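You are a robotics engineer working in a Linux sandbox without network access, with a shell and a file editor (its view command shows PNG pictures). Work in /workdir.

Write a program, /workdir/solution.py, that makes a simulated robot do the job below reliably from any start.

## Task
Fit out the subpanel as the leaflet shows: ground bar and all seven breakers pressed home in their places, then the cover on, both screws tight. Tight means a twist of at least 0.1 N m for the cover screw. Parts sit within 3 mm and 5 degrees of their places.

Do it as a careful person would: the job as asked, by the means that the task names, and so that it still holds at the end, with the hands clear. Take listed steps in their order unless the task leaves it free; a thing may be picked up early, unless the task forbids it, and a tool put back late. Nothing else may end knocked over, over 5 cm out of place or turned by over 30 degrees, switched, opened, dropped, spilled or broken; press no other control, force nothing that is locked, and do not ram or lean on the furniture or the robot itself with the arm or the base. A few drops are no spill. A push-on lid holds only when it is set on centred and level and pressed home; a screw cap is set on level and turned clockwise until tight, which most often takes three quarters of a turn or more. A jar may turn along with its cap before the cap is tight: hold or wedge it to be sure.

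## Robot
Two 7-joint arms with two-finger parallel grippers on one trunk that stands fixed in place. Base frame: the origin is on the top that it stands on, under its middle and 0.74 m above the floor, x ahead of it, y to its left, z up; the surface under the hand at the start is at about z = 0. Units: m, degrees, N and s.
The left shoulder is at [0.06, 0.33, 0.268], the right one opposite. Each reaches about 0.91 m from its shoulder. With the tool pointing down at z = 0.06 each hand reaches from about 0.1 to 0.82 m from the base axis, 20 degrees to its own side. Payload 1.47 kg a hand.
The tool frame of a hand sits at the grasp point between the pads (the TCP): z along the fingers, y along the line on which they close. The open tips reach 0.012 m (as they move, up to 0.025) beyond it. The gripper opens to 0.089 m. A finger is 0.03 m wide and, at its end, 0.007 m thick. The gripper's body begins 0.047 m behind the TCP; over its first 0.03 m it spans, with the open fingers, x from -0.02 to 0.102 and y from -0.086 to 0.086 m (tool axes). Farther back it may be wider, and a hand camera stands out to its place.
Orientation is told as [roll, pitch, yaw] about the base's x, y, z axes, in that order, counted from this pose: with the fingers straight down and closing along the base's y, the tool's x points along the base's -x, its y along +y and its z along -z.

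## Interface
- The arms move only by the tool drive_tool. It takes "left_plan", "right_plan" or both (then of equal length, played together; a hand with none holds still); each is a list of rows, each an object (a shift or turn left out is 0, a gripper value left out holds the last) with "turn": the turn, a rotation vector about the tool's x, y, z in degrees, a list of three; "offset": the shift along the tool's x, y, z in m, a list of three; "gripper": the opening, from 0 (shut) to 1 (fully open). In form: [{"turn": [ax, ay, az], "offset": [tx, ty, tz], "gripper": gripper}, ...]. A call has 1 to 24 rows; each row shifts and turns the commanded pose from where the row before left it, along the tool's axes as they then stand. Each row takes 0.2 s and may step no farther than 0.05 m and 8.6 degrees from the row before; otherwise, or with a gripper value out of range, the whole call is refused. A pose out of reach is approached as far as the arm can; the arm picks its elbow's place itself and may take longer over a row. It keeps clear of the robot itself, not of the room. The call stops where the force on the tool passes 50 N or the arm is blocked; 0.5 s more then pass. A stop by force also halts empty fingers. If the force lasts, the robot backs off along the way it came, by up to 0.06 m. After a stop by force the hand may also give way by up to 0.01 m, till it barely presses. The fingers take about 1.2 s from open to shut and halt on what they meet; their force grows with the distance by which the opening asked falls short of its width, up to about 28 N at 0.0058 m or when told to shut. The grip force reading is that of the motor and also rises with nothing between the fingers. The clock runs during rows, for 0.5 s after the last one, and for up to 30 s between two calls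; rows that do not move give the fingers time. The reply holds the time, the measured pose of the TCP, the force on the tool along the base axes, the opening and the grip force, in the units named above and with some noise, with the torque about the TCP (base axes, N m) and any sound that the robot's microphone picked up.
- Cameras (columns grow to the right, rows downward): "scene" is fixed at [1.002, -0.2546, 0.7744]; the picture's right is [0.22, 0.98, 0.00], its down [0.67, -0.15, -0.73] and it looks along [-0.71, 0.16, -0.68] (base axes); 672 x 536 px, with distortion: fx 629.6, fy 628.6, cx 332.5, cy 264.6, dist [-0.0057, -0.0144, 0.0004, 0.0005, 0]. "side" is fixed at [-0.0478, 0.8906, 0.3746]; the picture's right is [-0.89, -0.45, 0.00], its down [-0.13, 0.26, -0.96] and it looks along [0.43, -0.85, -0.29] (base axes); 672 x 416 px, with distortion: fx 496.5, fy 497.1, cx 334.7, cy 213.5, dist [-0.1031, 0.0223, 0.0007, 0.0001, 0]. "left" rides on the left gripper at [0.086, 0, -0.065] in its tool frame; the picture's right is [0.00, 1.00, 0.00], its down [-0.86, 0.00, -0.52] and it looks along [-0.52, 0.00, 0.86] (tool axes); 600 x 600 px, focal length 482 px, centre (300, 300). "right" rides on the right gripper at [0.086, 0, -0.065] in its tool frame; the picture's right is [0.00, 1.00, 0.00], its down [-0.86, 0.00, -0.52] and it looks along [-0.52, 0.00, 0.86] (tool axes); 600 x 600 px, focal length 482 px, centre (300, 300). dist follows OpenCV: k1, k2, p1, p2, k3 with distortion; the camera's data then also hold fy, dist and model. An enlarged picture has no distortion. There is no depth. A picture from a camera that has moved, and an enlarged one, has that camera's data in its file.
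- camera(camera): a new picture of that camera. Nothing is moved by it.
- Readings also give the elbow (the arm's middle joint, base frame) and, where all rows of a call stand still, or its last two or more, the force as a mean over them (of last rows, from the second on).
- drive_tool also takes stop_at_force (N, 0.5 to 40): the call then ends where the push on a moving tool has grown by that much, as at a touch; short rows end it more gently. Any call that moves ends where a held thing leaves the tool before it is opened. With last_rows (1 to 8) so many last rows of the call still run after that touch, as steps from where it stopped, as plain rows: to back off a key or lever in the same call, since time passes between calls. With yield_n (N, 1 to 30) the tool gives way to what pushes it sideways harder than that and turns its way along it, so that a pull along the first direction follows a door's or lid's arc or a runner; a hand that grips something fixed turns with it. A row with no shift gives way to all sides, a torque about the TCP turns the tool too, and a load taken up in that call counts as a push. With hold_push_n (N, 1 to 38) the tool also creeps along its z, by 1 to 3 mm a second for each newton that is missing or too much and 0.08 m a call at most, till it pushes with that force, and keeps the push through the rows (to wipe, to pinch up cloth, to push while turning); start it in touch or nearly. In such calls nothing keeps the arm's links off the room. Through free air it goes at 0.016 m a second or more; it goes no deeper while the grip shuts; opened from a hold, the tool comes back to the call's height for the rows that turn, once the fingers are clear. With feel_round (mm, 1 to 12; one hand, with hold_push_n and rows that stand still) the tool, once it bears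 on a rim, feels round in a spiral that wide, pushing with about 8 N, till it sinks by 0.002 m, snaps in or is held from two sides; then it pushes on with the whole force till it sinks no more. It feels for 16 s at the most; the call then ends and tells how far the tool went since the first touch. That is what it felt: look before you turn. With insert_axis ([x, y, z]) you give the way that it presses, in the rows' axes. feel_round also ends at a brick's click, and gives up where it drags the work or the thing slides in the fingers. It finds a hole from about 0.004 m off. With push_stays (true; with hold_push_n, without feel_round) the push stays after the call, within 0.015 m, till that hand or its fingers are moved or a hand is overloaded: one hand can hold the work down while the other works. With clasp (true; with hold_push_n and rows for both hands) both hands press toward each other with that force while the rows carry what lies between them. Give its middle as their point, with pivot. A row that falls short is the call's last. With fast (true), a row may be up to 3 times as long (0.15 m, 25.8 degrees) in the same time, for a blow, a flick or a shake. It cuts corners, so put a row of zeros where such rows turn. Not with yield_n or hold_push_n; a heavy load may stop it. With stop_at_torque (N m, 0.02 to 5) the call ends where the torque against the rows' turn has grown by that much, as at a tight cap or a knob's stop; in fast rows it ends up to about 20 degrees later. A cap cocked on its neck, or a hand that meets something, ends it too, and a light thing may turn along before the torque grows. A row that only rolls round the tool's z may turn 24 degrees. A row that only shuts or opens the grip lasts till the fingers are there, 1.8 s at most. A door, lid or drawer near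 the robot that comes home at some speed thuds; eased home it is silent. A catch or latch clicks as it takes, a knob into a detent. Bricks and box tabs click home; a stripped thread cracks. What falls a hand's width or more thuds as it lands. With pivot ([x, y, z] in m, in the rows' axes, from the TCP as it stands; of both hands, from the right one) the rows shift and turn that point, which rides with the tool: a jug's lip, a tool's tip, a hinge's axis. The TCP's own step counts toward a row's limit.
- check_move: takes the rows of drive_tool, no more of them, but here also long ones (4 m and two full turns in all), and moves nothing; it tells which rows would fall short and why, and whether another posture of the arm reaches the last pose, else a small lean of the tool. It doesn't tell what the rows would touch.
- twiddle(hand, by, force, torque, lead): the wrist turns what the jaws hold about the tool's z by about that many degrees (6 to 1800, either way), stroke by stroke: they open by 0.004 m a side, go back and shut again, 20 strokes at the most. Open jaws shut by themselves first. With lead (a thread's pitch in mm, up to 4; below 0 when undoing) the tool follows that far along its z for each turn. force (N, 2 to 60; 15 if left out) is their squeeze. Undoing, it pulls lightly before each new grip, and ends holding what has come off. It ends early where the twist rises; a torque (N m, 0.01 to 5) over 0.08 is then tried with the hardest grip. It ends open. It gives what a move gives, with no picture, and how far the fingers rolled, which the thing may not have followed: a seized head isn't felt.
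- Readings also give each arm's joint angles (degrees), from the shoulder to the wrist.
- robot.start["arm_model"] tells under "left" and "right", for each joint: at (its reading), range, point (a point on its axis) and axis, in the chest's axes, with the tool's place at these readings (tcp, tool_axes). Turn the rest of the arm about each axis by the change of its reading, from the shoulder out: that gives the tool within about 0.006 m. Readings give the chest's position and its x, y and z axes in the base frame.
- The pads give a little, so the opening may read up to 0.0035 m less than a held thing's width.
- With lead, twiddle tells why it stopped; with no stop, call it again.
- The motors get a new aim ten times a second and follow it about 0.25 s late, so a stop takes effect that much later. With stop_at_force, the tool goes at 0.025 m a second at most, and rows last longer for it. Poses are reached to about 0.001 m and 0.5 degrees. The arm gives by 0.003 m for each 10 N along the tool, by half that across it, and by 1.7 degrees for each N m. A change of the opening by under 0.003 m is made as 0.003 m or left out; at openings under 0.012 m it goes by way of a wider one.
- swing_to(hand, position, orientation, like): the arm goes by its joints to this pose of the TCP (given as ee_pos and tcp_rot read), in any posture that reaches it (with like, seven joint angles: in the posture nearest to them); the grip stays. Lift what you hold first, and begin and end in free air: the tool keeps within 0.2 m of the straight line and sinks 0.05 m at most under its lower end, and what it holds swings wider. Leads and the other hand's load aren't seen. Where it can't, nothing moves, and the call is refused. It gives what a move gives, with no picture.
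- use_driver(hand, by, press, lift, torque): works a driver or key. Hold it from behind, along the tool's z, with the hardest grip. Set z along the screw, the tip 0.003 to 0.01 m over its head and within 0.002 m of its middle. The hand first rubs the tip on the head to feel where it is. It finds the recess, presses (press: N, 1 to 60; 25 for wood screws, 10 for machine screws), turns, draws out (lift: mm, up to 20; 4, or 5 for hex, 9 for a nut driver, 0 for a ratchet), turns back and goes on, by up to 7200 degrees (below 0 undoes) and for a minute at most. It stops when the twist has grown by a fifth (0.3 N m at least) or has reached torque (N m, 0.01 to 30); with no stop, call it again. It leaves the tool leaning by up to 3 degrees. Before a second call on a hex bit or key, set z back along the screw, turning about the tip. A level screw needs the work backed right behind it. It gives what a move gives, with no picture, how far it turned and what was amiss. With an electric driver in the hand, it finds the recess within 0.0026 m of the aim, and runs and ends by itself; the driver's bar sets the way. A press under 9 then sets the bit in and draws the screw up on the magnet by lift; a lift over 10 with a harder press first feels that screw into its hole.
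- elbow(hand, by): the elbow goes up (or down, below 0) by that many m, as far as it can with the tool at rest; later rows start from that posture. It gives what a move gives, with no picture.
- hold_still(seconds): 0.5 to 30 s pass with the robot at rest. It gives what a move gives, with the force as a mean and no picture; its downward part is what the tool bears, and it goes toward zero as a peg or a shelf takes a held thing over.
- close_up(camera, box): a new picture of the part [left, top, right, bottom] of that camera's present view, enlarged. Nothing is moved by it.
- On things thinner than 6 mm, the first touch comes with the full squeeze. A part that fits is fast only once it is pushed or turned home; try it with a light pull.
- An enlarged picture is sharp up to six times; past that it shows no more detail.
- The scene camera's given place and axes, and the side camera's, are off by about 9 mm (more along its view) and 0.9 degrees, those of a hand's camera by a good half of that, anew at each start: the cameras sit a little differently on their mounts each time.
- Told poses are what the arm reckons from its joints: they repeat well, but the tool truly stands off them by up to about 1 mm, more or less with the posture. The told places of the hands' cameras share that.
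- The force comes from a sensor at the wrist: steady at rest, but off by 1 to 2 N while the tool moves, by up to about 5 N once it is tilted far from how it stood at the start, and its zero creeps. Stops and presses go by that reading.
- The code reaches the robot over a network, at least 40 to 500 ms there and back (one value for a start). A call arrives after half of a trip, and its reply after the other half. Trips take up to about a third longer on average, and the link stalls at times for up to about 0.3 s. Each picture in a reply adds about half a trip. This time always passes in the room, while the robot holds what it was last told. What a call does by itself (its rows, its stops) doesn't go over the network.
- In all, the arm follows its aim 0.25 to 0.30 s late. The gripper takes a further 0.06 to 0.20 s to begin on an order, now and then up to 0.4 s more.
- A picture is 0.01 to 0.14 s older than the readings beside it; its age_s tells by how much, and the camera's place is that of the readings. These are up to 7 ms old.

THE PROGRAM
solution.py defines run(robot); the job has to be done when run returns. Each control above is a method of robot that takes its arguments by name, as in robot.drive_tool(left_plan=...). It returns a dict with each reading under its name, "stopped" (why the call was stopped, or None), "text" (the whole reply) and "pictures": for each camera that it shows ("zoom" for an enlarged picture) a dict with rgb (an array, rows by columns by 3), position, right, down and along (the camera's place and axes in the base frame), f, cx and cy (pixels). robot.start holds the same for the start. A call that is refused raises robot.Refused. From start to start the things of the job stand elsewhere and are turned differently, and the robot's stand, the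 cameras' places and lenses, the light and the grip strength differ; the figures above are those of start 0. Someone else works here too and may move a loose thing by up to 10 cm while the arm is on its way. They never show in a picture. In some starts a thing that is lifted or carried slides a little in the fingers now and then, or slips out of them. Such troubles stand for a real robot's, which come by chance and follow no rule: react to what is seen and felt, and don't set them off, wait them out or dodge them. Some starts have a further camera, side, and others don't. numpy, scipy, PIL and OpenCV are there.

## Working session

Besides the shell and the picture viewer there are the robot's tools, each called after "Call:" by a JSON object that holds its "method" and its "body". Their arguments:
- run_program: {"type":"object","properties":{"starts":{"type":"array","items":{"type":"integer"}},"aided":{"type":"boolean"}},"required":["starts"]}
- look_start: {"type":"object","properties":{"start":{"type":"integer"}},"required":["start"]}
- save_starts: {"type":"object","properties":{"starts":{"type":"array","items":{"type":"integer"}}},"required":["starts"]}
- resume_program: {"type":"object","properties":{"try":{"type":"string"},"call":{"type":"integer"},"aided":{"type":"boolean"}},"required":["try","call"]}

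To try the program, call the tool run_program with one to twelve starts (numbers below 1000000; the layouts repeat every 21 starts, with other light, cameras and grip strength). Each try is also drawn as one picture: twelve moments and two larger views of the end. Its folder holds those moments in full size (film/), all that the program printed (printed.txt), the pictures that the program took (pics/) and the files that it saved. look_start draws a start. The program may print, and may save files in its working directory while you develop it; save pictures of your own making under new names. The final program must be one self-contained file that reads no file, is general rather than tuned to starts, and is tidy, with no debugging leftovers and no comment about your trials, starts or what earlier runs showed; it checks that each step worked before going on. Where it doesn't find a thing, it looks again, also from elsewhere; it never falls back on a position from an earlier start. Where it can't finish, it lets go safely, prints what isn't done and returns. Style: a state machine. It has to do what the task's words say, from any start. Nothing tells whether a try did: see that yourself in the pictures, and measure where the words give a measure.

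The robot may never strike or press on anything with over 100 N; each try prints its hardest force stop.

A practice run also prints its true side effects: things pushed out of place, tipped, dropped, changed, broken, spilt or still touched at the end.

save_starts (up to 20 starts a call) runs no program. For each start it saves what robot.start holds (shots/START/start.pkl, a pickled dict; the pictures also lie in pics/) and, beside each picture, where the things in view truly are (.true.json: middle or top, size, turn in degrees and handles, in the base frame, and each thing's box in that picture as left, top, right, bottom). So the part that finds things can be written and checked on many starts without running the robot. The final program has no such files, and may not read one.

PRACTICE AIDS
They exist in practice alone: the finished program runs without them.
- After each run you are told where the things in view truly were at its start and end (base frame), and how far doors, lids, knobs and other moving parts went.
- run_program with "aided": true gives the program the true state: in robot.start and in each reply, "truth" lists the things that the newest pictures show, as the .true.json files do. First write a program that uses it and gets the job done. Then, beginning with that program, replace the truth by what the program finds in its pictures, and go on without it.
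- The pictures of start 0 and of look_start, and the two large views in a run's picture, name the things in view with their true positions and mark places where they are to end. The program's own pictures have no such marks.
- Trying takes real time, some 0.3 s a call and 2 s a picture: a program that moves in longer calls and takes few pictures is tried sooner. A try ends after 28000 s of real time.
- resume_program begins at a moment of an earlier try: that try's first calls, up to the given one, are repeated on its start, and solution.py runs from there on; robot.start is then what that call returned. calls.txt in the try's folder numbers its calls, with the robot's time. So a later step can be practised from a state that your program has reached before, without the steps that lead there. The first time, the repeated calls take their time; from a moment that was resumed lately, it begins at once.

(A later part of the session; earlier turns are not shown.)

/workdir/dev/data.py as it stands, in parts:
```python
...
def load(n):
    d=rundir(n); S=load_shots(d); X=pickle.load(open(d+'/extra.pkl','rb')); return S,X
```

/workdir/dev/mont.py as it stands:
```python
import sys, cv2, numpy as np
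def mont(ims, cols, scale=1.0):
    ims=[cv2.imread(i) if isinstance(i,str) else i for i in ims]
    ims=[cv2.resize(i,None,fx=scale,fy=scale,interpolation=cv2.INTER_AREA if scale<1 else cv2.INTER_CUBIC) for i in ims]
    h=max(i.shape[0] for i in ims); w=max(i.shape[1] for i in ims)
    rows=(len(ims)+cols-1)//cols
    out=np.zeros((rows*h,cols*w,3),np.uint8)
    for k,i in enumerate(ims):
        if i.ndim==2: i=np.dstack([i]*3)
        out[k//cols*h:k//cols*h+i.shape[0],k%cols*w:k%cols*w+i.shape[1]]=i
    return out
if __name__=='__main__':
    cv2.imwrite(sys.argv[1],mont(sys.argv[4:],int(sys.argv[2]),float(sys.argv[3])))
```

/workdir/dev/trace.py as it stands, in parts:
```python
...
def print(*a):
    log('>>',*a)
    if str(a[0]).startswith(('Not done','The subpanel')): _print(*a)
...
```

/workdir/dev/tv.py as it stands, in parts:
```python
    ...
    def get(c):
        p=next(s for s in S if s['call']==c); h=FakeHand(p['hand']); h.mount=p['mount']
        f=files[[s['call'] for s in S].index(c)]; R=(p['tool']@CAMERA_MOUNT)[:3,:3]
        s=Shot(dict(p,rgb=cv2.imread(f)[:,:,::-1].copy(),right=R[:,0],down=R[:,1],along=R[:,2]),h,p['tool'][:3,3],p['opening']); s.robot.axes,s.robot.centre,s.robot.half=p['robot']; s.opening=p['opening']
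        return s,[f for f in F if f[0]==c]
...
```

```bash
cd /workdir/dev/src; sed -n 290,580p 60_job.py; cat ../build.sh ../trace.py ../ed.py
```

```text
    def set_down(self):
        """Lay the load down in the open, where it can be picked up in a better way."""
        hand = self.holder
        thing = hand.load
        for target, posture in places_to_set_down(hand)[:6]:
            hand.travel(posture)
            place = apply(target @ inverse(hand.grasp.G), thing.shape.middle)
            litter = clutter_near(place, hand.look(), self.world.blockers() + [(hand.held, thing.shape.boxes)])
            if Solids([(np.eye(4), litter)]).gap_to_points(place) > thing.shape.radius + 0.025:
                hand.way_out = raised(target, HOVER + 0.02)
                hand.feel(raised(target, 4 * MM))
                hand.feel(raised(target, -1 * MM), 2.0, 1 * MM)
                self.world.loose.append(hand.let_go())
                thing.T, self.last_seen = thing.shape.settled(thing.T), place
                return self.choose
        raise Setback(f"there is no room to set the {thing.name} down")

    # ---- Fitting a part

    def panel_in(self, shots, thing):
        """The panel's pose as these pictures show it. Errors of arm and camera are then the same for the thing."""
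        panel = self.world.panel
        return fit(panel.shape, panel.T, shots, STANDING, radii=NEAR, others=[thing.solid])[0]

    def aim(self):
        """Look at the load and at its seat. Gives the tool's pose that seats it."""
        hand = self.seating.hand
        thing, shot = hand.load, hand.measure_grasp()
        if not shot or not self.handling.holds.is_final(hand.grasp):
            raise Setback(f"the {thing.name} has shifted in the {hand.name} hand")
        panel = self.world.panel.T if thing.kind == "cover" else self.panel_in([shot], thing)     # the cover hides it
        return panel @ self.seating.seat @ hand.grasp.G

    def carry(self):
        """Bring the part right above its seat."""
        hand, step = self.holder, self.step
        self.seating = cheapest(ways_to_seat(hand, step, [hand.grasp]), f"reach the place of the {hand.load.name}")
        hand.travel(self.seating.posture)
        target = self.aim()
        hand.close_in(raised(target, APPROACH), raised(target, step.clear))
        return {"bar": self.seat_bar, "cover": self.seat_cover, "screw": self.seat_screw}.get(step.kind, self.seat_breaker)

    def thread(self, target, start, end, force, slack):
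        """Feel the part into its seat, from `start` to `end` (mm from the seat, in the panel's axes).

        After a touch it is offered a little aside, most of all along the camera's view, where its place is least sure.
        """
        hand = self.seating.hand
        for aside in ASIDE:
            over, down = (shift(*(self.world.panel.T[:3, :3] @ way + target[:3, :2] @ aside * (1, 1, 0)) * MM) @ target
                          for way in (start, end))
            hand.adjust(over)
            if hand.feel(down, force, 1.5 * MM) < slack * MM:
                return
            if not hand.still_holds():
                break
        raise Setback(f"the {hand.load.name} does not go in")

    def release(self):
        """Let the part go at its seat. From here on, a setback leads to the check."""
        hand = self.seating.hand
        self.resume = {"cover": self.check_cover, "screw": self.check_screw}.get(self.step.kind, self.check)
        self.let_go_at, self.last_seen = hand.tool, hand.held[:3, 3]
        hand.let_go()
        return self.resume

    def seat_breaker(self):
        self.thread(self.aim(), (0, 0, 17), (0, 0, 0), 5.0, 4.5)
        self.seating.hand.press(self.due)
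        return self.release()

    def seat_bar(self):
        """Thread it onto its pins, leaning away from the wall, and let it slide down."""
        hand, up = self.seating.hand, turn("y", BAR_LEAN / 2)[:3, 2]
        target = self.aim()
        self.thread(target, 3 * up, -4.5 * up, 5.0, 3)
        if angle_between(self.aim(), target) > 2:
            raise Setback("the ground bar has caught on a pin")
        hand.grasp = hand.grasp._replace(play=4 * MM)
        return self.release()

    def seat_screw(self):
        """Stand it in its hole. How far it is from the camera is first felt on the cover beside the hole."""
        hand, target = self.seating.hand, self.aim()
        inward = self.world.panel.T[:3, 0] * -np.sign(self.step.seat[0, 3])
        touching = shift(*0.01 * inward) @ raised(target, SCREW_LENGTH)
        hand.adjust(raised(touching, 6 * MM), 1 * MM)
        hand.feel(raised(touching, -7 * MM), 3.0, 1 * MM)
        early = hand.tool[2, 3] - touching[2, 3]
        ray = hand.held[:3, 3] - (hand.tool @ hand.mount)[:3, 3]
        hand.adjust(raised(hand.tool, 2 * MM), 2 * MM)
        if abs(early) > 5.5 * MM:
            raise Setback("the screw is not held as it seems")
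        self.resume = self.check_screw      # it may drop into the hole by itself
        self.thread(shift(*ray * early / ray[2]) @ target, (0, 0, 22), (0, 0, 9), 3.0, 5)
        return self.release()

    def seat_cover(self):
        target = self.aim()
        self.thread(target, (0, 0, 20), (0, 0, -1), 7.0, 4.5)
        self.seating.hand.steady(shift(z=self.seating.hand.tool[2, 3] - target[2, 3]) @ target, HOLES, 0.5 * MM)
        return self.release()

    def check_cover(self):
        """See whether its holes lie over the bores. If they are a little off, it is shifted on the rim."""
        thing, world = self.target, self.world
        seat = world.panel.T @ self.step.seat
        holes = apply(seat, HOLES)
        hand = self.view(seat[:3, 3], 0.34, [self.seating.hand], wanted=holes)
        thing.T, share = fit(thing.shape, seat, [hand.look()], radii=(16, *WIDE), others=[world.panel.solid])
        if share < 0.5 or hole_error(thing.T, seat) > 4 * MM:
            return self.look_closer(seat)
        shots = [hand.look(hole, 0.05) for hole in holes]
        thing.T = fit(thing.shape, thing.T, shots, radii=NEAR)[0]
        seat = self.panel_in(shots, thing) @ self.step.seat
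        if hole_error(thing.T, seat) > (0.8 + 0.1 * self.touch_ups) * MM:
            self.correction = seat @ inverse(thing.T)
            return self.shift_cover
        self.misfit = inverse(seat) @ thing.T
        return self.tick_off

    def shift_cover(self):
        """Take the cover by its knob just as it was let go, and move it over."""
        _, hand, grasp, posture, _ = self.seating
        self.touch_ups += 1
        hand.grip(grasp.opening)
        hand.travel(posture)
        hand.close_in(raised(self.let_go_at, APPROACH), self.let_go_at)
        off = (inverse(self.let_go_at) @ hand.tool)[:3, 3] * (1, 0, 1)      # across the knob, the fingers centre it
        end = self.correction @ self.let_go_at @ shift(*off)
        hand.close_on(self.target, grasp)
        hand.adjust(end, 2 * MM)
        hand.steady(end, HOLES, 0.45 * MM)
        return self.release()

    def reach_down(self, place, yaws, height, what):
        """The best plan to point straight down at a place, from this height above it. Its `seat` is the tool's pose there."""
        targets, plans = np.array([place @ turn("z", yaw) @ DOWN for yaw in yaws]), []
        for hand in self.fitters:
            postures, costs = hand.postures(raised(targets, height), hand.room(floor=0), targets)
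            plans += [Plan(cost + 0.3 * q[6] ** 2, hand, None, q, target) for cost, target, q in zip(costs, targets, postures)]
        return cheapest(plans, what)

    def press_home(self):
        """Press a part that lies on its seat with the shut fingers, clear of wall and toggle."""
        top = self.world.panel.T @ self.step.seat @ (shift(0.006, 0, 0.0175) if self.step.kind == "bar" else shift(0.014, 0, 0.060))
        self.resume, self.touch_ups = self.check, self.touch_ups + 1
        self.seating = self.reach_down(raised(top, tip_reach(0)), (0, 180), APPROACH, f"press the {self.target.name} home")
        _, hand, _, posture, target = self.seating
        hand.grip(0)
        hand.travel(posture)
        hand.close_in(raised(target, APPROACH), raised(target, 0.02))
        hand.feel(raised(target, -1 * MM), 4.0, 1.5 * MM)
        hand.press(self.due)
        hand.back_out()
        return self.check

    def check(self):
        """Look whether the part sits where it should."""
        hand, thing, step, world = self.seating.hand, self.target, self.step, self.world
        thing.T = world.panel.T @ step.seat
        hand.grip(0.05)
        if step.kind == "bar":
            self.view(thing.middle, 0.22, [hand])
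        shot = hand.look()
        panel = self.panel_in([shot], thing)
        seat = panel @ step.seat
        others = [(panel, world.panel.shape.boxes)]
        thing.T, share = fit(thing.shape, seat, [shot], spread(3, 3, 2, 2, 2, 3), others=others)
        seen = share + 0.3 * thing.shape.evidence(shot, thing.T, others) > 0.65
        return (seen and self.verdict(seat, 3 * MM, 4)) or self.look_closer(seat)

    def verdict(self, seat, height, angle):
        """The next state for a part that lies on its seat, within this height and angle. None if it doesn't."""
        thing, step = self.target, self.step
        off = min((inverse(seat @ turn("z", yaw)) @ thing.T for yaw in step.yaws), key=lambda T: angle_between(T, np.eye(4)))
        *aside, high = apply(off, thing.shape.middle) - thing.shape.middle
        if np.hypot(*aside) > 3 * MM or high > height or angle_between(off, np.eye(4)) > angle:
            return None
        if high < 2.5 * MM and (self.link.snaps >= self.due or self.touch_ups >= 2):
            return self.tick_off
        return self.press_home if self.touch_ups < 2 else None

    def look_closer(self, expected):
        """The part is not seen on its seat, so it counts as loose again."""
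        self.target.T, self.resume = expected, self.choose
        self.world.loose.append(self.target)
        raise Setback(f"the {self.target.name} does not seem to sit {self.step.place}")

    def height_of_screw(self, step):
        screw = Thing("screw", raised(self.world.panel.T @ step.seat, 3 * MM))
        shots = views_round(self.fitters, apply(screw.T, (0, 0, SCREW_LENGTH)), 0.2, 0.09)
        if not shots:
            raise Setback("there is no place to look from")
        return screw_height(shots, [(self.panel_in([shot], screw), self.world.panel.shape.boxes) for shot in shots], step.seat)

    def check_screw(self):
        if self.height_of_screw(self.step) is None:
            self.resume = self.choose
            raise Setback(f"no screw stands {self.step.place}")
        return self.tick_off

    def tick_off(self):
        step, panel = self.steps.pop(0), self.world.panel
        if step.kind == "screw":
            self.untightened.append(step)
        else:
            panel.shape = panel.shape.joined(self.target.shape, step.seat @ self.misfit)
        print(f"The {self.target.name} is {step.place}.")
        self.resume, self.setbacks, self.missed, self.mistaken, self.last_seen = self.choose, 0, [], [], None
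        self.due, self.touch_ups, self.misfit = self.link.snaps + 1, 0, np.eye(4)
        return self.choose

    def tighten(self):
        """Turn a screw by its head, stroke by stroke, until the twist at the wrist shows it tight."""
        step, world = self.untightened[0], self.world
        screw = Thing("screw", raised(world.panel.T @ step.seat, 3 * MM))
        head = world.panel.T @ step.seat @ shift(z=SCREW_LENGTH + 1.2 * MM + tip_reach(10.5 * MM))
        _, hand, _, posture, target = self.reach_down(head, range(0, 360, 30), HOVER, "reach the screw")
        hand.grip(0.024)
        hand.travel(posture)
        target = self.panel_in([hand.look_at(screw)], screw) @ inverse(world.panel.T) @ target
        hand.close_in(raised(target, HOVER), target)
        for _ in range(3):
            stopped = hand.link.call("twiddle", hand=hand.name, by=1800, force=15, torque=0.15, lead=0.02)["stopped"]
            if stopped:
                break
        hand.grip(0.024)
        hand.back_out()
        height = self.height_of_screw(step)
        if height is None and "torque asked" not in (stopped or ""):
            self.steps.append(self.untightened.pop(0))
            self.last_seen = screw.middle
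            raise Setback(f"the screw {step.place} has come out")
        if "torque asked" not in (stopped or "") or (height or 0) > 2 * MM:
            raise Setback(f"the screw {step.place} has not come tight")
        print(f"The screw {step.place} is tight.")
        self.untightened.pop(0)
        self.setbacks = 0
        return self.choose

    # ---- Ending, and what to do after a setback

    def finish(self):
        for hand in self.hands:
            hand.park()
        print("The subpanel is fitted out.")

    def recover(self):
        """Get the hands out of close quarters, and find out what they still hold."""
        for hand in self.hands:
            if hand.load and not hand.still_holds():
                self.last_seen = hand.held[:3, 3]
                hand.load = hand.grasp = None
        if all(hand.load for hand in self.hands):
            next(hand for hand in self.hands if hand.way_out is not None).let_go()
        for hand in self.hands:
            hand.back_out()
        return self.regrip if self.holder else self.resume

    def give_up(self):
        """Put down what is still held, clear the hands and tell what is left to do."""
        with contextlib.suppress(Setback):
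            self.recover()
            if self.holder:
                self.set_down()
        for hand in self.hands:
            with contextlib.suppress(Setback):
                if hand.load:
                    hand.way_out = hand.tool
                    hand.feel(raised(hand.tool, -hand.tool[2, 3]), 3.0)
                    hand.let_go()
                hand.park()
        for step in self.steps:
            print(f"Not done: the {NAMES.get(step.kind, step.kind)} {step.place}.")
        for step in self.untightened:
            print(f"Not done: tightening the screw {step.place}.")


def hole_error(T, seat):
    return np.abs(apply(inverse(seat) @ T, HOLES) - HOLES)[:, :2].max()


def run(robot):
    Job(robot).run()
#!/bin/bash
# build.sh            -> final file;  build.sh "dict(...)" -> traced dev file
cd /workdir/dev
cat src/*.py > ../solution.py
if [ -n "$1" ]; then echo "DEV=$1" >> ../solution.py; cat trace.py $2 >> ../solution.py; fi
python -m pyflakes ../solution.py 2>/dev/null; python -c "import ast;ast.parse(open('/workdir/solution.py').read())"

# ======================= dev tracing =======================
import pickle,time,os,traceback,sys,warnings
warnings.simplefilter('ignore')
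np.set_printoptions(suppress=True,linewidth=200,precision=1)
_LOG=open('log.txt','w'); _J={}; _N=[0]; _SHOTS=[]; _print=print
def pstr(T): return f"{T[:3,3]*1000} r{Rotation.from_matrix(T[:3,:3]).as_euler('xyz',degrees=True)}"
def log(*a): _print(*a,file=_LOG,flush=True)
def print(*a):
    log('>>',*a)
    if str(a[0]).startswith(('Not done','The subpanel')): _print(*a)
_call=Link.call
def call(self,control,**a):
    _N[0]+=1
    try: r=_call(self,control,**a)
    except Setback as e: log('   REFUSED',_N[0],control,{k:np.round(v,3).tolist() if k!='hand' else v for k,v in a.items() if 'plan' not in k},str(e)[:200],self.readings['left_joint angles'],self.readings['right_joint angles']); raise
    extra=[l for l in r['text'].split('\n') if l and not l.startswith(('left_','right_','chest','time_s','left joints','right joints','stops so far'))]
    if control not in('camera','close_up') and (extra or r.get('stopped')):
        h=a.get('hand') or ('left' if 'left_plan' in a else 'right')
        log(f'   [{_N[0]}]',control,h,{k:v for k,v in a.items() if 'plan' not in k and k not in('hand','position','orientation','like')},extra,'F',r.get(h+'_wrist_force'),'z',r.get(h+'_ee_pos',[0]*3)[2],'o',r.get(h+'_opening'))
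    if 'truth' in r and control=='camera': _J.setdefault('all',[]).extend(dict(t,call=_N[0]) for t in r['truth'])
    return r
Link.call=call
_look=Hand.look
def look(self,*a,**k):
    s=_look(self,*a,**k); s.no=len(_SHOTS); s.call=_N[0]
    _SHOTS.append(dict(call=_N[0],f=s.focal,cx=s.centre[0],cy=s.centre[1],tool=s.tool,opening=self.opening,robot=(s.robot.axes,s.robot.centre,s.robot.half),hand=self.name,mount=self.mount.copy(),zoom=bool(a))); return s
Hand.look=look
_fit=fit; _FITS=[]
def fit(shape,T,shots,*a,**k):
    T2,sh=_fit(shape,T,shots,*a,**k); who=sys._getframe(1).f_code.co_name
    if who=='best_fit': who=sys._getframe(2).f_code.co_name
    if who=='<listcomp>' and sys._getframe(3).f_code.co_name=='confirm': who='refresh'
    if who not in('panel_as_seen','<listcomp>','<genexpr>','calibrate','search','find_breakers'):
        kind=next((n for n,s in SHAPES.items() if s is shape),'panel+'); m=shape.middle
        log(f'   fit {who} {kind} pic{shots[0].call} share {sh:.2f} d{(apply(T2,m)-apply(T,m))*1000} a{angle_between(T,T2):.1f}')
        _FITS.append((shots[0].call,kind,T,T2,who))
    return T2,sh
_cal=calibrate
def calibrate(hand,*a,**k):
    P,sh=_cal(hand,*a,**k); log('   calib',hand.name,pstr(P),round(sh,2),pstr(inverse(CAMERA_MOUNT)@hand.mount)); return P,sh
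def _wrap(cls,name,text):
    f=getattr(cls,name)
    def g(self,*a,**k):
        r=f(self,*a,**k); log('  ',name,text(self,r,*a)); return r
    setattr(cls,name,g)
_wrap(Worker,'feel',lambda s,r,*a:f"{s.name} left {(a[0]-s.tool)[:3,3]*1000} a{angle_between(a[0],s.tool):.1f} F{s.reading('wrist_force')}")
_wrap(Hand,'line',lambda s,r,*a:f"{s.name} left {(a[0]-s.tool)[:3,3]*1000} a{angle_between(a[0],s.tool):.1f}")
_wrap(Worker,'press',lambda s,r,*a:f"{s.link.snaps} z{s.tool[2,3]*1000:.1f} F{s.reading('wrist_force')}")
_wrap(Worker,'close_on',lambda s,r,t,g:f"{s.name} {t.kind} {s.opening*1000:.1f}/{g.width*1000:.1f} at {s.tool[:3,3]*1000} lean {tilt_of(s.tool@DOWN):.0f} G {pstr(g.G)} F{s.reading('wrist_force')}")
_wrap(Worker,'locate_load',lambda s,r,*a:'UNSEEN' if r is None else f"{s.name} by {a[0].hand.name} d{(apply(inverse(s.tool)@r,s.load.shape.middle)-apply(inverse(s.grasp.G),s.load.shape.middle))*1000} a{angle_between(r,s.held):.1f} trust {s.load.trust:.1f}")
_wrap(Job,'take_stock',lambda s,r,k,*a:f"{k} {[(t.middle*1000).round().tolist()+[round(float(t.trust),1)] for t in s.world.all_of(k)]}")
_wrap(Job,'height_of_screw',lambda s,r,*a:f"{r}")
def _rating(H,T): return [round(float(x),2) for x in H.support(T)]
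_climb=Hunt.climb
def climb(self,*a): self.last=_climb(self,*a); return self.last
Hunt.climb=climb
_wrap(Hunt,'polish',lambda s,r,*a:f"{s.kind} pics{[x.call for x in s.shots]} {'NONE' if r is None else 'ok'} {_rating(s,s.last if r is None else r)} at {apply(s.last,s.shape.middle)*1000} tilt {tilt_of(s.last):.0f}"+(_FITS.append((s.shots[0].call,s.kind,a[0],s.last if r is None else r,'hunt')) or ''))
_sw=Hand.swing
def swing(self,q):
    _sw(self,q)
    if np.abs(self.q-q).max()>.45: log('   swing off',self.name,np.degrees(q).round(),np.degrees(self.q-q).round())
Hand.swing=swing
_he=hole_error
def hole_error(T,s):
    r=_he(T,s); log('   hole_error',(apply(T,HOLES)-apply(s,HOLES))[:,:2].ravel()*1000); return r
def _snapshot(job):
    return dict(steps=len(job.steps),untightened=[next(i for i,t in enumerate(STEPS) if t is s) for s in job.untightened],
      panel=job.world.panel and (job.world.panel.T,job.world.panel.shape.boxes,job.world.panel.shape.marks),leaflet=job.world.leaflet and job.world.leaflet.T,
      loose=[(t.kind,t.T,t.trust,t is job.target) for t in job.world.loose],fitters=[h.name for h in job.fitters],seating=job.seating and (job.seating.hand.name,job.seating.grasp and tuple(job.seating.grasp),job.seating.posture,job.seating.seat),let_go_at=job.let_go_at,correction=job.correction,last_seen=job.last_seen,due=job.due-job.link.snaps,
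      target=job.target and (job.target.kind,job.target.T,job.target.trust),clutter=job.clutter,mistaken=job.mistaken,readings={k:v for k,v in job.hands[0].link.readings.items() if k not in('pictures','truth')},
      hands=[(h.mount,h.load and (h.load.kind,h.load.T,h.load.trust),h.grasp and tuple(h.grasp),h.holding_at,h.way_out,None) for h in job.hands])
def _restore(job,d):
    def th(k,T,tr): t=Thing(k,T); t.trust=tr; return t
    W=job.world; job.steps=STEPS[len(STEPS)-d['steps']:]; job.untightened=[STEPS[i] for i in d['untightened']]
    W.panel=Thing('panel',d['panel'][0]); W.panel.shape=Shape(d['panel'][1],[d['panel'][2]]); W.leaflet=Thing('leaflet',d['leaflet'])
    job.target=d['target'] and th(*d['target']); job.clutter=d['clutter']; job.let_go_at=d.get('let_go_at'); job.correction=d.get('correction'); job.last_seen=d.get('last_seen'); job.due=d.get('due',1)
    W.loose=[job.target if tg else th(k,T,tr) for k,T,tr,tg in d['loose']]
    job.fitters=[h for h in job.hands if h.name in d['fitters']]
    st=d.get('seating'); job.seating=st and Plan(0,next(h for h in job.hands if h.name==st[0]),st[1] and Grasp(*st[1]),st[2],st[3])
    if job.steps: job.handling=Handling(job.step,job.hands,job.fitters)
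    for h,(m,l,g,at,wo,aim) in zip(job.hands,d['hands']):
        h.mount=m; h.load=l and job.target; h.grasp=g and Grasp(*g); h.holding_at=at; h.way_out=wo
    job.resume=job.choose; job.mistaken=d.get('mistaken',[])
_SNAP={}
def _state(name):
    f=getattr(Job,name)
    def g(self):
        log(f"{name} call {_N[0]} t {self.hands[0].link.readings['time_s']:.0f} cpu {time.process_time():.0f}")
        _SNAP[_N[0]]=(name,_snapshot(self)); pickle.dump(_SNAP,open('snap.pkl','wb')); pickle.dump((_SHOTS,_FITS,_J.get('truth')),open('trace.pkl','wb'))
        if DEV.get('stop') and DEV['stop'](self,name): raise KeyboardInterrupt
        if self.setbacks>DEV.get('setbacks',99): raise KeyboardInterrupt
        return f(self)
    setattr(Job,name,g)
for _n in 'find_panel survey calibrate choose search inspect examine tick_off pick regrip set_down carry seat_breaker seat_bar press_home seat_cover seat_screw check check_screw check_cover shift_cover tighten finish recover give_up'.split()+[n for n in vars(Job) if n.startswith('state_')]:
    if hasattr(Job,_n): _state(_n)
def dropper(job,k,count=4):
    rng=np.random.default_rng(k+int(os.getcwd().split('start')[-1])); regrip=job.regrip; drops=[]
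    def state():
        if len(STEPS)-len(job.steps)<k: return regrip()
        h=job.holder; th=h.load; W=job.world; cov=W.all_of('cover'); oncover=bool(cov) and len(drops)%3==2
        base=cov[0].T if oncover else W.panel.T
        for _ in range(200):
            place=apply(base,(rng.uniform(-.06,.06),rng.uniform(-.11,.11),0))*(1,1,0)+(0,0,rng.uniform(.15,.26))
            T=turn('z',rng.uniform(0,360))@turn('y',rng.uniform(0,30 if th.kind=='cover' else 80))@turn('z',rng.uniform(0,360))@DOWN
            T=shift(*place-apply(T@inverse(h.grasp.G),th.shape.middle))@T; room=h.room(); q,c=h.postures([T],room)
            if c[0]<3 and h.hand_gap(T[None],room)[0]>.025: break
        else: raise KeyboardInterrupt
        h.travel(q[0]); h.load=h.grasp=None; h.grip(OPEN); h.rest(1.5); first=_N[0]; centre=base[:3,3]*(1,1,0)+(0,0,.02); calls=[]; seen={}
        def see(target,away,**o):
            v=go_and_see(job.fitters,target,away,**o)
            if v: calls.append(v.look().call)
        see(centre,.4)
        for y in (0,90,180,270): see(centre,.33,slants=(28,20,36),yaws=(y,y+25,y-25))
        name={'red':'red double breaker','cover':'steel cover','screw':'cover screw'}.get(th.kind,th.name)
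        far=list(calls); known=[t.middle for t in W.loose]+[d['truth'] for d in drops if d['truth'] is not None]+[apply(W.panel.T@s.seat,SHAPES[s.kind].middle) for s in STEPS[:k]]
        return_truth=[np.array(t['centre']) for t in _J.get('all',[]) if t['name']==name and t['call']>first and min([np.linalg.norm(np.array(t['centre'])-m) for m in known]+[1])>.008]
        truth=min(return_truth,key=lambda p:np.linalg.norm(p-place),default=None)
        if truth is not None:
            for y in (0,120,240): see(truth,.36 if th.kind=='cover' else .22,slants=(22,10,31,0),yaws=(y,y+30,y-30))
        drops.append(dict(kind=th.kind,place=place,truth=truth,far=far,near=calls[len(far):],oncover=oncover,snap=max(_SNAP))); log('>> drop',drops[-1]); pickle.dump(drops,open('drops.pkl','wb'))
        job.steps.pop(0); job.missed=[]; job.setbacks=0
        if len(drops)>=count or not job.steps or th.kind=='cover': raise KeyboardInterrupt
        return job.choose
    job.regrip=state
def run(robot):
    if DEV.get('resume'):
        d,c=DEV['resume']; robot.start.update({k:v for k,v in pickle.load(open(f'/workdir/runs/{d}/start.pkl','rb')).items() if k not in robot.start or k=='pictures'})
    pickle.dump(dict(robot.start),open('start.pkl','wb'))
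    job=Job(robot)
    if DEV.get('resume'):
        SN=pickle.load(open(f'/workdir/runs/{d}/snap.pkl','rb')); name,snap=SN[max(k for k in SN if k<=c)]; _restore(job,snap); _N[0]=c
        job.find_panel=getattr(job,DEV.get('state',name))
    if DEV.get('hook'): DEV['hook'](job)
    n=int(os.getcwd().split('start')[-1].split('_')[0])
    if n in DEV.get('drop',{}): dropper(job,DEV['drop'][n])
    try: job.run()
    except KeyboardInterrupt: _print('dev stop')
    except Exception: log(traceback.format_exc()); _print('CRASH')
    finally: pickle.dump((_SHOTS,_FITS,_J.get('truth')),open('trace.pkl','wb'))
import glob
def sub(a,b,count=1):
    """replace text in whichever source part holds it"""
    hits=[f for f in sorted(glob.glob('/workdir/dev/src/*.py'))+['/workdir/dev/trace.py'] if a in open(f).read()]
    assert hits,('not found',a[:70])
    n=sum(open(f).read().count(a) for f in hits); assert count is None or n==count,(n,a[:70])
    for f in hits: s=open(f).read(); open(f,'w').write(s.replace(a,b))
def block(start,end,new):
    """replace from start up to (not including) end"""
    hits=[f for f in sorted(glob.glob('/workdir/dev/src/*.py')) if start in open(f).read()]; assert len(hits)==1,(hits,start)
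    s=open(hits[0]).read(); assert s.count(start)==1,start; i=s.index(start); j=s.index(end,i+len(start)) if end else len(s); open(hits[0],'w').write(s[:i]+new+s[j:])
```

```bash
cd /workdir/dev; cat mv.py tv.py snap.py lg.sh; cat exp.py | head -80; ls ../runs | tail -30; python - <<'E'
import json,glob
for n in range(21):
    for f in sorted(glob.glob(f'/workdir/shots/{n}/pics/*.true.json')):
        d=json.load(open(f)); L=d if isinstance(d,list) else d.get('things',d)
        got=[t for t in L if 'driver' in t['name']]
        pan=[t for t in L if t['name']=='subpanel' or 'box' in t['name']]
        if got: print(n,{k:v for k,v in got[0].items() if k not in('name','box')}); break
E
```

```text
"""mv.py run:call[:k] ... pictures with the k-th (default best) fit"""
from tv import *
ims=[]; labs=[]
for a in sys.argv[1:]:
    run,c,*k=a.split(':'); run=glob.glob(f'/workdir/runs/{run}*' if '_' not in run else f'/workdir/runs/{run}')[0].split('/')[-1]
    get,S,F=traced(run); s,fs=get(int(c)); fs=[f for f in fs if f[1] in SHAPES and f[1]!='panel']
    sel=[] if k==['raw'] or not fs else [fs[int(k[0]) if k else -1]]
    im=overlay(s,[(SHAPES[f[1]],f[3]) for f in sel],900/s.size[0],0.6); ims.append(im); labs.append(a)
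n=len(ims); cols=min(n,3) if n<=6 else 4; sheet(ims,cols=cols,size={1:900,2:750,3:560,4:420}[cols],items=labs)
"""tv.py run call [call..] : traced pictures with their fits"""
from lib import *
def traced(run):
    d=f'/workdir/runs/{run}'; S,F,tr=pickle.load(open(d+'/trace.pkl','rb')); out={}
    files=sorted(glob.glob(d+'/pics/*.png'),key=lambda f:int(os.path.basename(f).split('_')[0]))[-len(S):]
    def get(c):
        p=next(s for s in S if s['call']==c); h=FakeHand(p['hand']); h.mount=p['mount']
        f=files[[s['call'] for s in S].index(c)]; R=(p['tool']@CAMERA_MOUNT)[:3,:3]
        s=Shot(dict(p,rgb=cv2.imread(f)[:,:,::-1].copy(),right=R[:,0],down=R[:,1],along=R[:,2]),h,p['tool'][:3,3],p['opening']); s.robot.axes,s.robot.centre,s.robot.half=p['robot']; s.opening=p['opening']
        return s,[f for f in F if f[0]==c]
    return get,S,F
if __name__=='__main__':
    get,S,F=traced(sys.argv[1]); ims=[]; cs=[int(a) for a in sys.argv[2:] if a.isdigit()]; full='full' in sys.argv
    for c in cs:
        s,fs=get(c); fs={f[1]:f for f in fs[::-1]}.values()
        sc=1200/s.size[0]; im=overlay(s,[] if 'raw' in sys.argv else [(SHAPES.get(k,SHAPES['panel']),T2) for _,k,T,T2,w in fs],sc,0.7)
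        main=[f for f in fs if f[1]!='panel+' and f[1]!='panel']
        if main and not full:
            u=s.project(apply(main[0][3],corners_of(SHAPES[main[0][1]].bounds)))*sc; m=(u.min(0)+u.max(0))/2; r=int(min(max(np.ptp(u,axis=0).max()*.62,150),600)); m=np.clip(m,r,1200-r).astype(int); im=im[m[1]-r:m[1]+r,m[0]-r:m[0]+r]
        ims.append(im)
    n=len(cs); cols=min(n,3) if n<=6 else 4; sheet(ims,cols=cols,size={1:900,2:750,3:600,4:450}[cols],items=cs)
from tv import *
class FakeRobot:
    class Refused(Exception): pass
    def __init__(s,start): s.start=start
def job_at(run,c=None):
    d=f'/workdir/runs/{run}'; SN=pickle.load(open(d+'/snap.pkl','rb')); c=max(SN) if c is None else c
    job=Job(FakeRobot(pickle.load(open(d+'/start.pkl','rb'))))
    src=open('/workdir/dev/trace.py').read(); ns=dict(globals()); exec(src[src.index('def _restore'):src.index('_SNAP={}')],ns); ns['_restore'](job,SN[c][1])
    if 'readings' in SN[c][1]: job.hands[0].link.readings=SN[c][1]['readings']
    return job
#!/bin/bash
# lg.sh run [from-regex] : compact log
sed -n "/${2:-^choose}/,\$p" /workdir/runs/$1/log.txt | grep -v "fit locate_load\|fit confirm\|fit find\|fit refresh\|^   line\|^recover\|^choose\|^inspect" | sed 's/the commanded pose.*//; s/the force on the tool changed by as much as was asked/force/; s/drive_tool//; s/ cpu .*//' | cut -c1-190
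def _rd(h,tag): log('  EXP',tag,'z',round(h.tool[2,3]*1000,2),'F',h.reading('wrist_force'),'M',h.link.readings[h.name+'_torque'],'o',round(h.opening*1000,1),h.reading('gripper_force'))
def _tw(h,**k):
    r=h.link.call('twiddle',hand=h.name,**dict(dict(by=1800,force=15,torque=.15,lead=.02),**k)); log('    M',r[h.name+'_torque'],'t',r['time_s']); return r
def _manual(h,n=4,step=15):
    h.rest(); _rd(h,'open'); h.grip(.003); h.rest(); _rd(h,'shut')
    for k in range(n):
        h.drive([{'turn':[0,0,step]},{},{}]); _rd(h,f'turned {step*(k+1)}')
    h.grip(.018); h.drive([{'turn':[0,0,-step]}]*n); _rd(h,'back')
def _touch(h,job,step):
    T=h.tool; seat=job.world.panel.T@step.seat
    h.move(raised(T,.02)); h.grip(0)
    for name,d in (('head',(0,0)),('cover',(-np.sign(step.seat[0,3])*.026,0)),('head',(0,0))):
        P=shift(*d)@T; h.move(raised(P,.012)); h.feel(raised(P,-.004),3.0,1*MM); h.rest(); _rd(h,'touch '+name); h.move(raised(P,.012))
    h.grip(.024); h.move(T,.5*MM)

def _ang(h,tag):
    r=h.link.call('camera',camera=h.name)
    log('  ANG',tag,[{k:v for k,v in t.items() if k not in('box','size','name','handles')} for t in r.get('truth',[]) if t['name']=='cover screw' and t['centre'][0]>.35])
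def _roll(h,shut,thr,step=4,n=10):
    T=h.tool
    h.grip(0 if shut else .02); h.rest()
    r=h.drive([{'turn':[0,0,step]}]*n,stop_at_torque=thr); a=angle_between(T,h.tool)
    log('  ROLL',shut,thr,step,'stopped' if r['stopped'] else 'free',round(a,1),r[h.name+'_torque'],r[h.name+'_wrist_force'],r[h.name+'_gripper_force'])
    h.grip(.02); h.move(T,.5*MM)

def _yaw(h):
    r=h.link.call('camera',camera=h.name); return [t['yaw'] for t in r.get('truth',[]) if t['name']=='cover screw' and t['centre'][0]>.35]
def _mz(h,n=5): return round(float(np.mean([h.rest()[h.name+'_torque'][2] for _ in range(n)])),3)
def _curve(h,steps,tag):
    T=h.tool; z=_mz(h); h.grip(0); out=[f'open {z} shut {_mz(h)}']
    for s in steps:
        h.drive([{'turn':[0,0,s]}]); out.append(f"{heading((inverse(T)@h.tool)[:3,0]):.0f}:{_mz(h,4)}:{_yaw(h)[0]:.0f}")
    h.grip(.02); out.append(f'open {_mz(h)} {_yaw(h)}'); h.move(T,.5*MM); log('  CURVE',tag,' '.join(out))

def state_exp(job):
    h=next(h for h in job.hands if h.name==DEV['hand']); step=job.untightened[0]; left=880
    while left>12:
        r=_tw(h,by=left); left-=r['fingers rolled']; log('  ANG',_yaw(h))
    y=_yaw(h)[0]; d=(y-172+180)%360-180
    if abs(d)>2: _curve(h,[d/(int(abs(d)/20)+1)]*(int(abs(d)/20)+1),'to 172')
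    _curve(h,[2]*14+[5]*12,'tighten')
    for k in range(2): _tw(h,force=60,torque=.4,by=100); log('  ANG',_yaw(h))
    _curve(h,[-2]*12,'loosen')
    raise KeyboardInterrupt
Job.exp=state_exp
026_start1
026_start20
026_start24
026_start25
026_start27
026_start31
026_start35
026_start4
026_start40
027_start21
027_start22
027_start23
027_start25
027_start29
027_start31
027_start32
027_start38
028_start21
029_start21
029_start22
029_start23
029_start25
029_start29
029_start31
029_start32
029_start38
030_start21
031_start21
032_start21
033_start21
0 {'centre': [0.215, -0.126, 0.015], 'size': [0.204, 0.034, 0.031], 'yaw': -76.0, 'tilt': 0, 'foot_top_z': [0.0, 0.031], 'handles': [[0.201, -0.072, 0.015]]}
1 {'centre': [0.206, 0.143, 0.015], 'size': [0.204, 0.034, 0.031], 'yaw': -60.0, 'tilt': 0, 'foot_top_z': [0.0, 0.031], 'handles': [[0.178, 0.192, 0.015]]}
3 {'centre': [0.215, -0.102, 0.015], 'size': [0.204, 0.034, 0.031], 'yaw': -96.0, 'tilt': 0, 'foot_top_z': [0.0, 0.031], 'handles': [[0.221, -0.046, 0.015]]}
7 {'centre': [0.218, -0.115, 0.015], 'size': [0.204, 0.034, 0.031], 'yaw': -94.0, 'tilt': 0, 'foot_top_z': [0.0, 0.031], 'handles': [[0.221, -0.058, 0.015]]}
10 {'centre': [0.22, -0.046, 0.015], 'size': [0.204, 0.034, 0.031], 'yaw': -87.0, 'tilt': 0, 'foot_top_z': [0.0, 0.031], 'handles': [[0.217, 0.01, 0.015]]}
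11 {'centre': [0.223, -0.119, 0.015], 'size': [0.204, 0.034, 0.031], 'yaw': -89.0, 'tilt': 0, 'foot_top_z': [0.0, 0.031], 'handles': [[0.222, -0.062, 0.015]]}
13 {'centre': [0.195, -0.036, 0.015], 'size': [0.204, 0.034, 0.031], 'yaw': -90.0, 'tilt': 0, 'foot_top_z': [0.0, 0.031], 'handles': [[0.196, 0.02, 0.015]]}
14 {'centre': [0.215, -0.147, 0.015], 'size': [0.204, 0.034, 0.031], 'yaw': -84.0, 'tilt': 0, 'foot_top_z': [0.0, 0.031], 'handles': [[0.209, -0.091, 0.015]]}
16 {'centre': [0.159, 0.099, 0.015], 'size': [0.204, 0.034, 0.031], 'yaw': -83.0, 'tilt': 0, 'foot_top_z': [0.0, 0.031], 'handles': [[0.152, 0.155, 0.015]]}
19 {'centre': [0.178, 0.099, 0.015], 'size': [0.204, 0.034, 0.031], 'yaw': -102.0, 'tilt': 0, 'foot_top_z': [0.0, 0.031], 'handles': [[0.19, 0.155, 0.015]]}
```

```bash
cd /workdir/dev; cat lib.py | head -70; cat data.py; python mv.py 029_start31:106:raw 029_start31:140:raw 029_start31:142:raw 029_start31:145:raw
```

```text
"""dev loader: execs the source parts into one namespace"""
import glob,os,sys,pickle
sys.path.insert(0,'/workdir/dev')
for _f in sorted(glob.glob('/workdir/dev/src/*.py')):
    exec(compile(open(_f).read(),_f,'exec'))
from mont import mont
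LEAFLET_LEAN=29.8
np.set_printoptions(suppress=True,linewidth=200,precision=2)
class FakeHand:
    def __init__(s,name): s.name=name; s.mount=CAMERA_MOUNT.copy()
def overlay(shot,items,scale=1.5,gamma=0.8,crop=None):
    im=cv2.resize((255*(shot.rgb[:,:,::-1]/255.)**gamma).astype(np.uint8),None,fx=scale,fy=scale,interpolation=cv2.INTER_CUBIC)
    for k,(shape,T) in enumerate(items):
        X=apply(T,shape.marks_from(apply(inverse(T),shot.camera[:3,3]))[:,:3]); ok=shot.sees(X,Solids([(T,shape.boxes)]),0)
        for u in shot.project(X[ok]): cv2.circle(im,tuple((u*scale*16-8).astype(int).tolist()),18,[(255,0,255),(255,255,0),(0,0,255)][k%3],-1,cv2.LINE_AA,4)
    return im
def wire(im,shot,T,boxes,scale=1.5,col=(0,255,0)):
    for b in boxes:
        u=shot.project(apply(T,corners_of(b)))*scale
        for i,j in itertools.combinations(range(8),2):
            if i^j in(1,2,4): cv2.line(im,tuple(u[i].astype(int).tolist()),tuple(u[j].astype(int).tolist()),col,1,cv2.LINE_AA)
    return im
def pstr(T): return f"{T[:3,3]*1000} rpy{Rotation.from_matrix(T[:3,:3]).as_euler('xyz',degrees=True)}"
def view_pose(target,dist,yaw,tilt=0):
    C=shift(*target)@turn('z',yaw)@turn('y',31.05-tilt)@DOWN@pose(CAMERA_MOUNT[:3,:3])@shift(z=-dist)
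    return C@inverse(CAMERA_MOUNT)
def best_q(h,T):
    out=[]
    for sw in(0,.5,-.5,1,-1,1.5,-1.5):
        q,ok=h.arm.solve(T[None],h.arm.seeds(T[None],sw))
        if ok[0]: out.append((h.arm.strain(q)[0]+0.02*np.abs(q[0]-h.q).sum(),q[0]))
    c,q=min(out,key=lambda a:a[0],default=(np.inf,None)); return q if np.isfinite(c) else None
def go(h,T):
    q=best_q(h,T)
    if q is None: print('NO POSTURE',pstr(T)); return False
    try: s=h.swing(q)
    except Setback as e: print(e); return False
    if s or np.abs(h.q-q).max()>0.3: print(h.name,'go',s,'dq',np.degrees(h.q-q),'q',np.degrees(h.q).round(0))
    return True
def brief(h,r,tag=''):
    extra=[l for l in r['text'].split('\n') if not l.startswith(('left_','right_','chest','time_s','left joints','right joints'))]
    print(tag,'t',r.get('time_s'),pstr(h.tool@DOWN),'F',h.reading('wrist_force'),'M',h.reading('torque'),'open',h.opening,h.reading('gripper_force'),extra)
SHOTS=[]
_look=Hand.look
def _l(self,*a,**k):
    s=_look(self,*a,**k); SHOTS.append(dict(rgb=s.rgb,f=s.focal,cx=s.centre[0],cy=s.centre[1],tool=s.tool,opening=self.opening,robot=(s.robot.axes,s.robot.centre,s.robot.half),hand=self.name,mount=self.mount.copy(),t=self.link.readings['time_s'])); return s
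Hand.look=_l
def save_shots(): pickle.dump(SHOTS,open('shots.pkl','wb'))
def load_shots(d,last_mount=True):
    P=pickle.load(open(d+'/shots.pkl','rb')); H={h:FakeHand(h) for h in('left','right')}; out=[]
    for p in P:
        if last_mount: H[p['hand']].mount=p['mount']
        R=(p['tool']@CAMERA_MOUNT)[:3,:3]
        out.append(Shot(dict(p,right=R[:,0],down=R[:,1],along=R[:,2]),H[p['hand']],p['tool'][:3,3],p['opening']))
        if 'robot' in p: out[-1].robot.axes,out[-1].robot.centre,out[-1].robot.half=p['robot']
    return out

def calib_views(h,P,az):
    shots=[]
    for tg,d,yaw,tilt in [((0,0,0),.40,180,0),((0,-.07,0),.36,200,-10),((-.015,.06,0),.34,180,25),((0,0,0),.36,90,-5),((0,0,0),.34,-100,35)]:
        if go(h,view_pose(apply(P,tg),d,yaw+az,tilt)): shots.append(h.look())
    P,sh=calibrate(h,P,shots); print(pstr(P),sh,pstr(inverse(CAMERA_MOUNT)@h.mount)); return P
def best_fit_dev(shape,cands,shots,**k):
    T,sh=max((fit(shape,T,shots,**k) for T in cands),key=lambda a:a[1]); print('fit',pstr(T),round(sh,2)); return T
def first_go(h,Ts):
    c=[(h.arm.strain(q[None])[0],i) for i,q in enumerate(best_q(h,T) for T in Ts) if q is not None]
    i=min(c)[1]; go(h,Ts[i]); return i
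def sheet(S,out='/workdir/v/a.png',cols=4,size=400,items=None):
    ims=[cv2.resize(s.rgb[:,:,::-1] if hasattr(s,'rgb') else s,(size,size),interpolation=cv2.INTER_AREA) for s in S]
    ims=[np.ascontiguousarray(im) for im in ims]
import sys; sys.path.insert(0,'/workdir/dev')
from lib import *
def rundir(n): return f'/workdir/runs/015_start{n}' if n<12 else f'/workdir/runs/016_start{n}'
def load(n):
    d=rundir(n); S=load_shots(d); X=pickle.load(open(d+'/extra.pkl','rb')); return S,X
```

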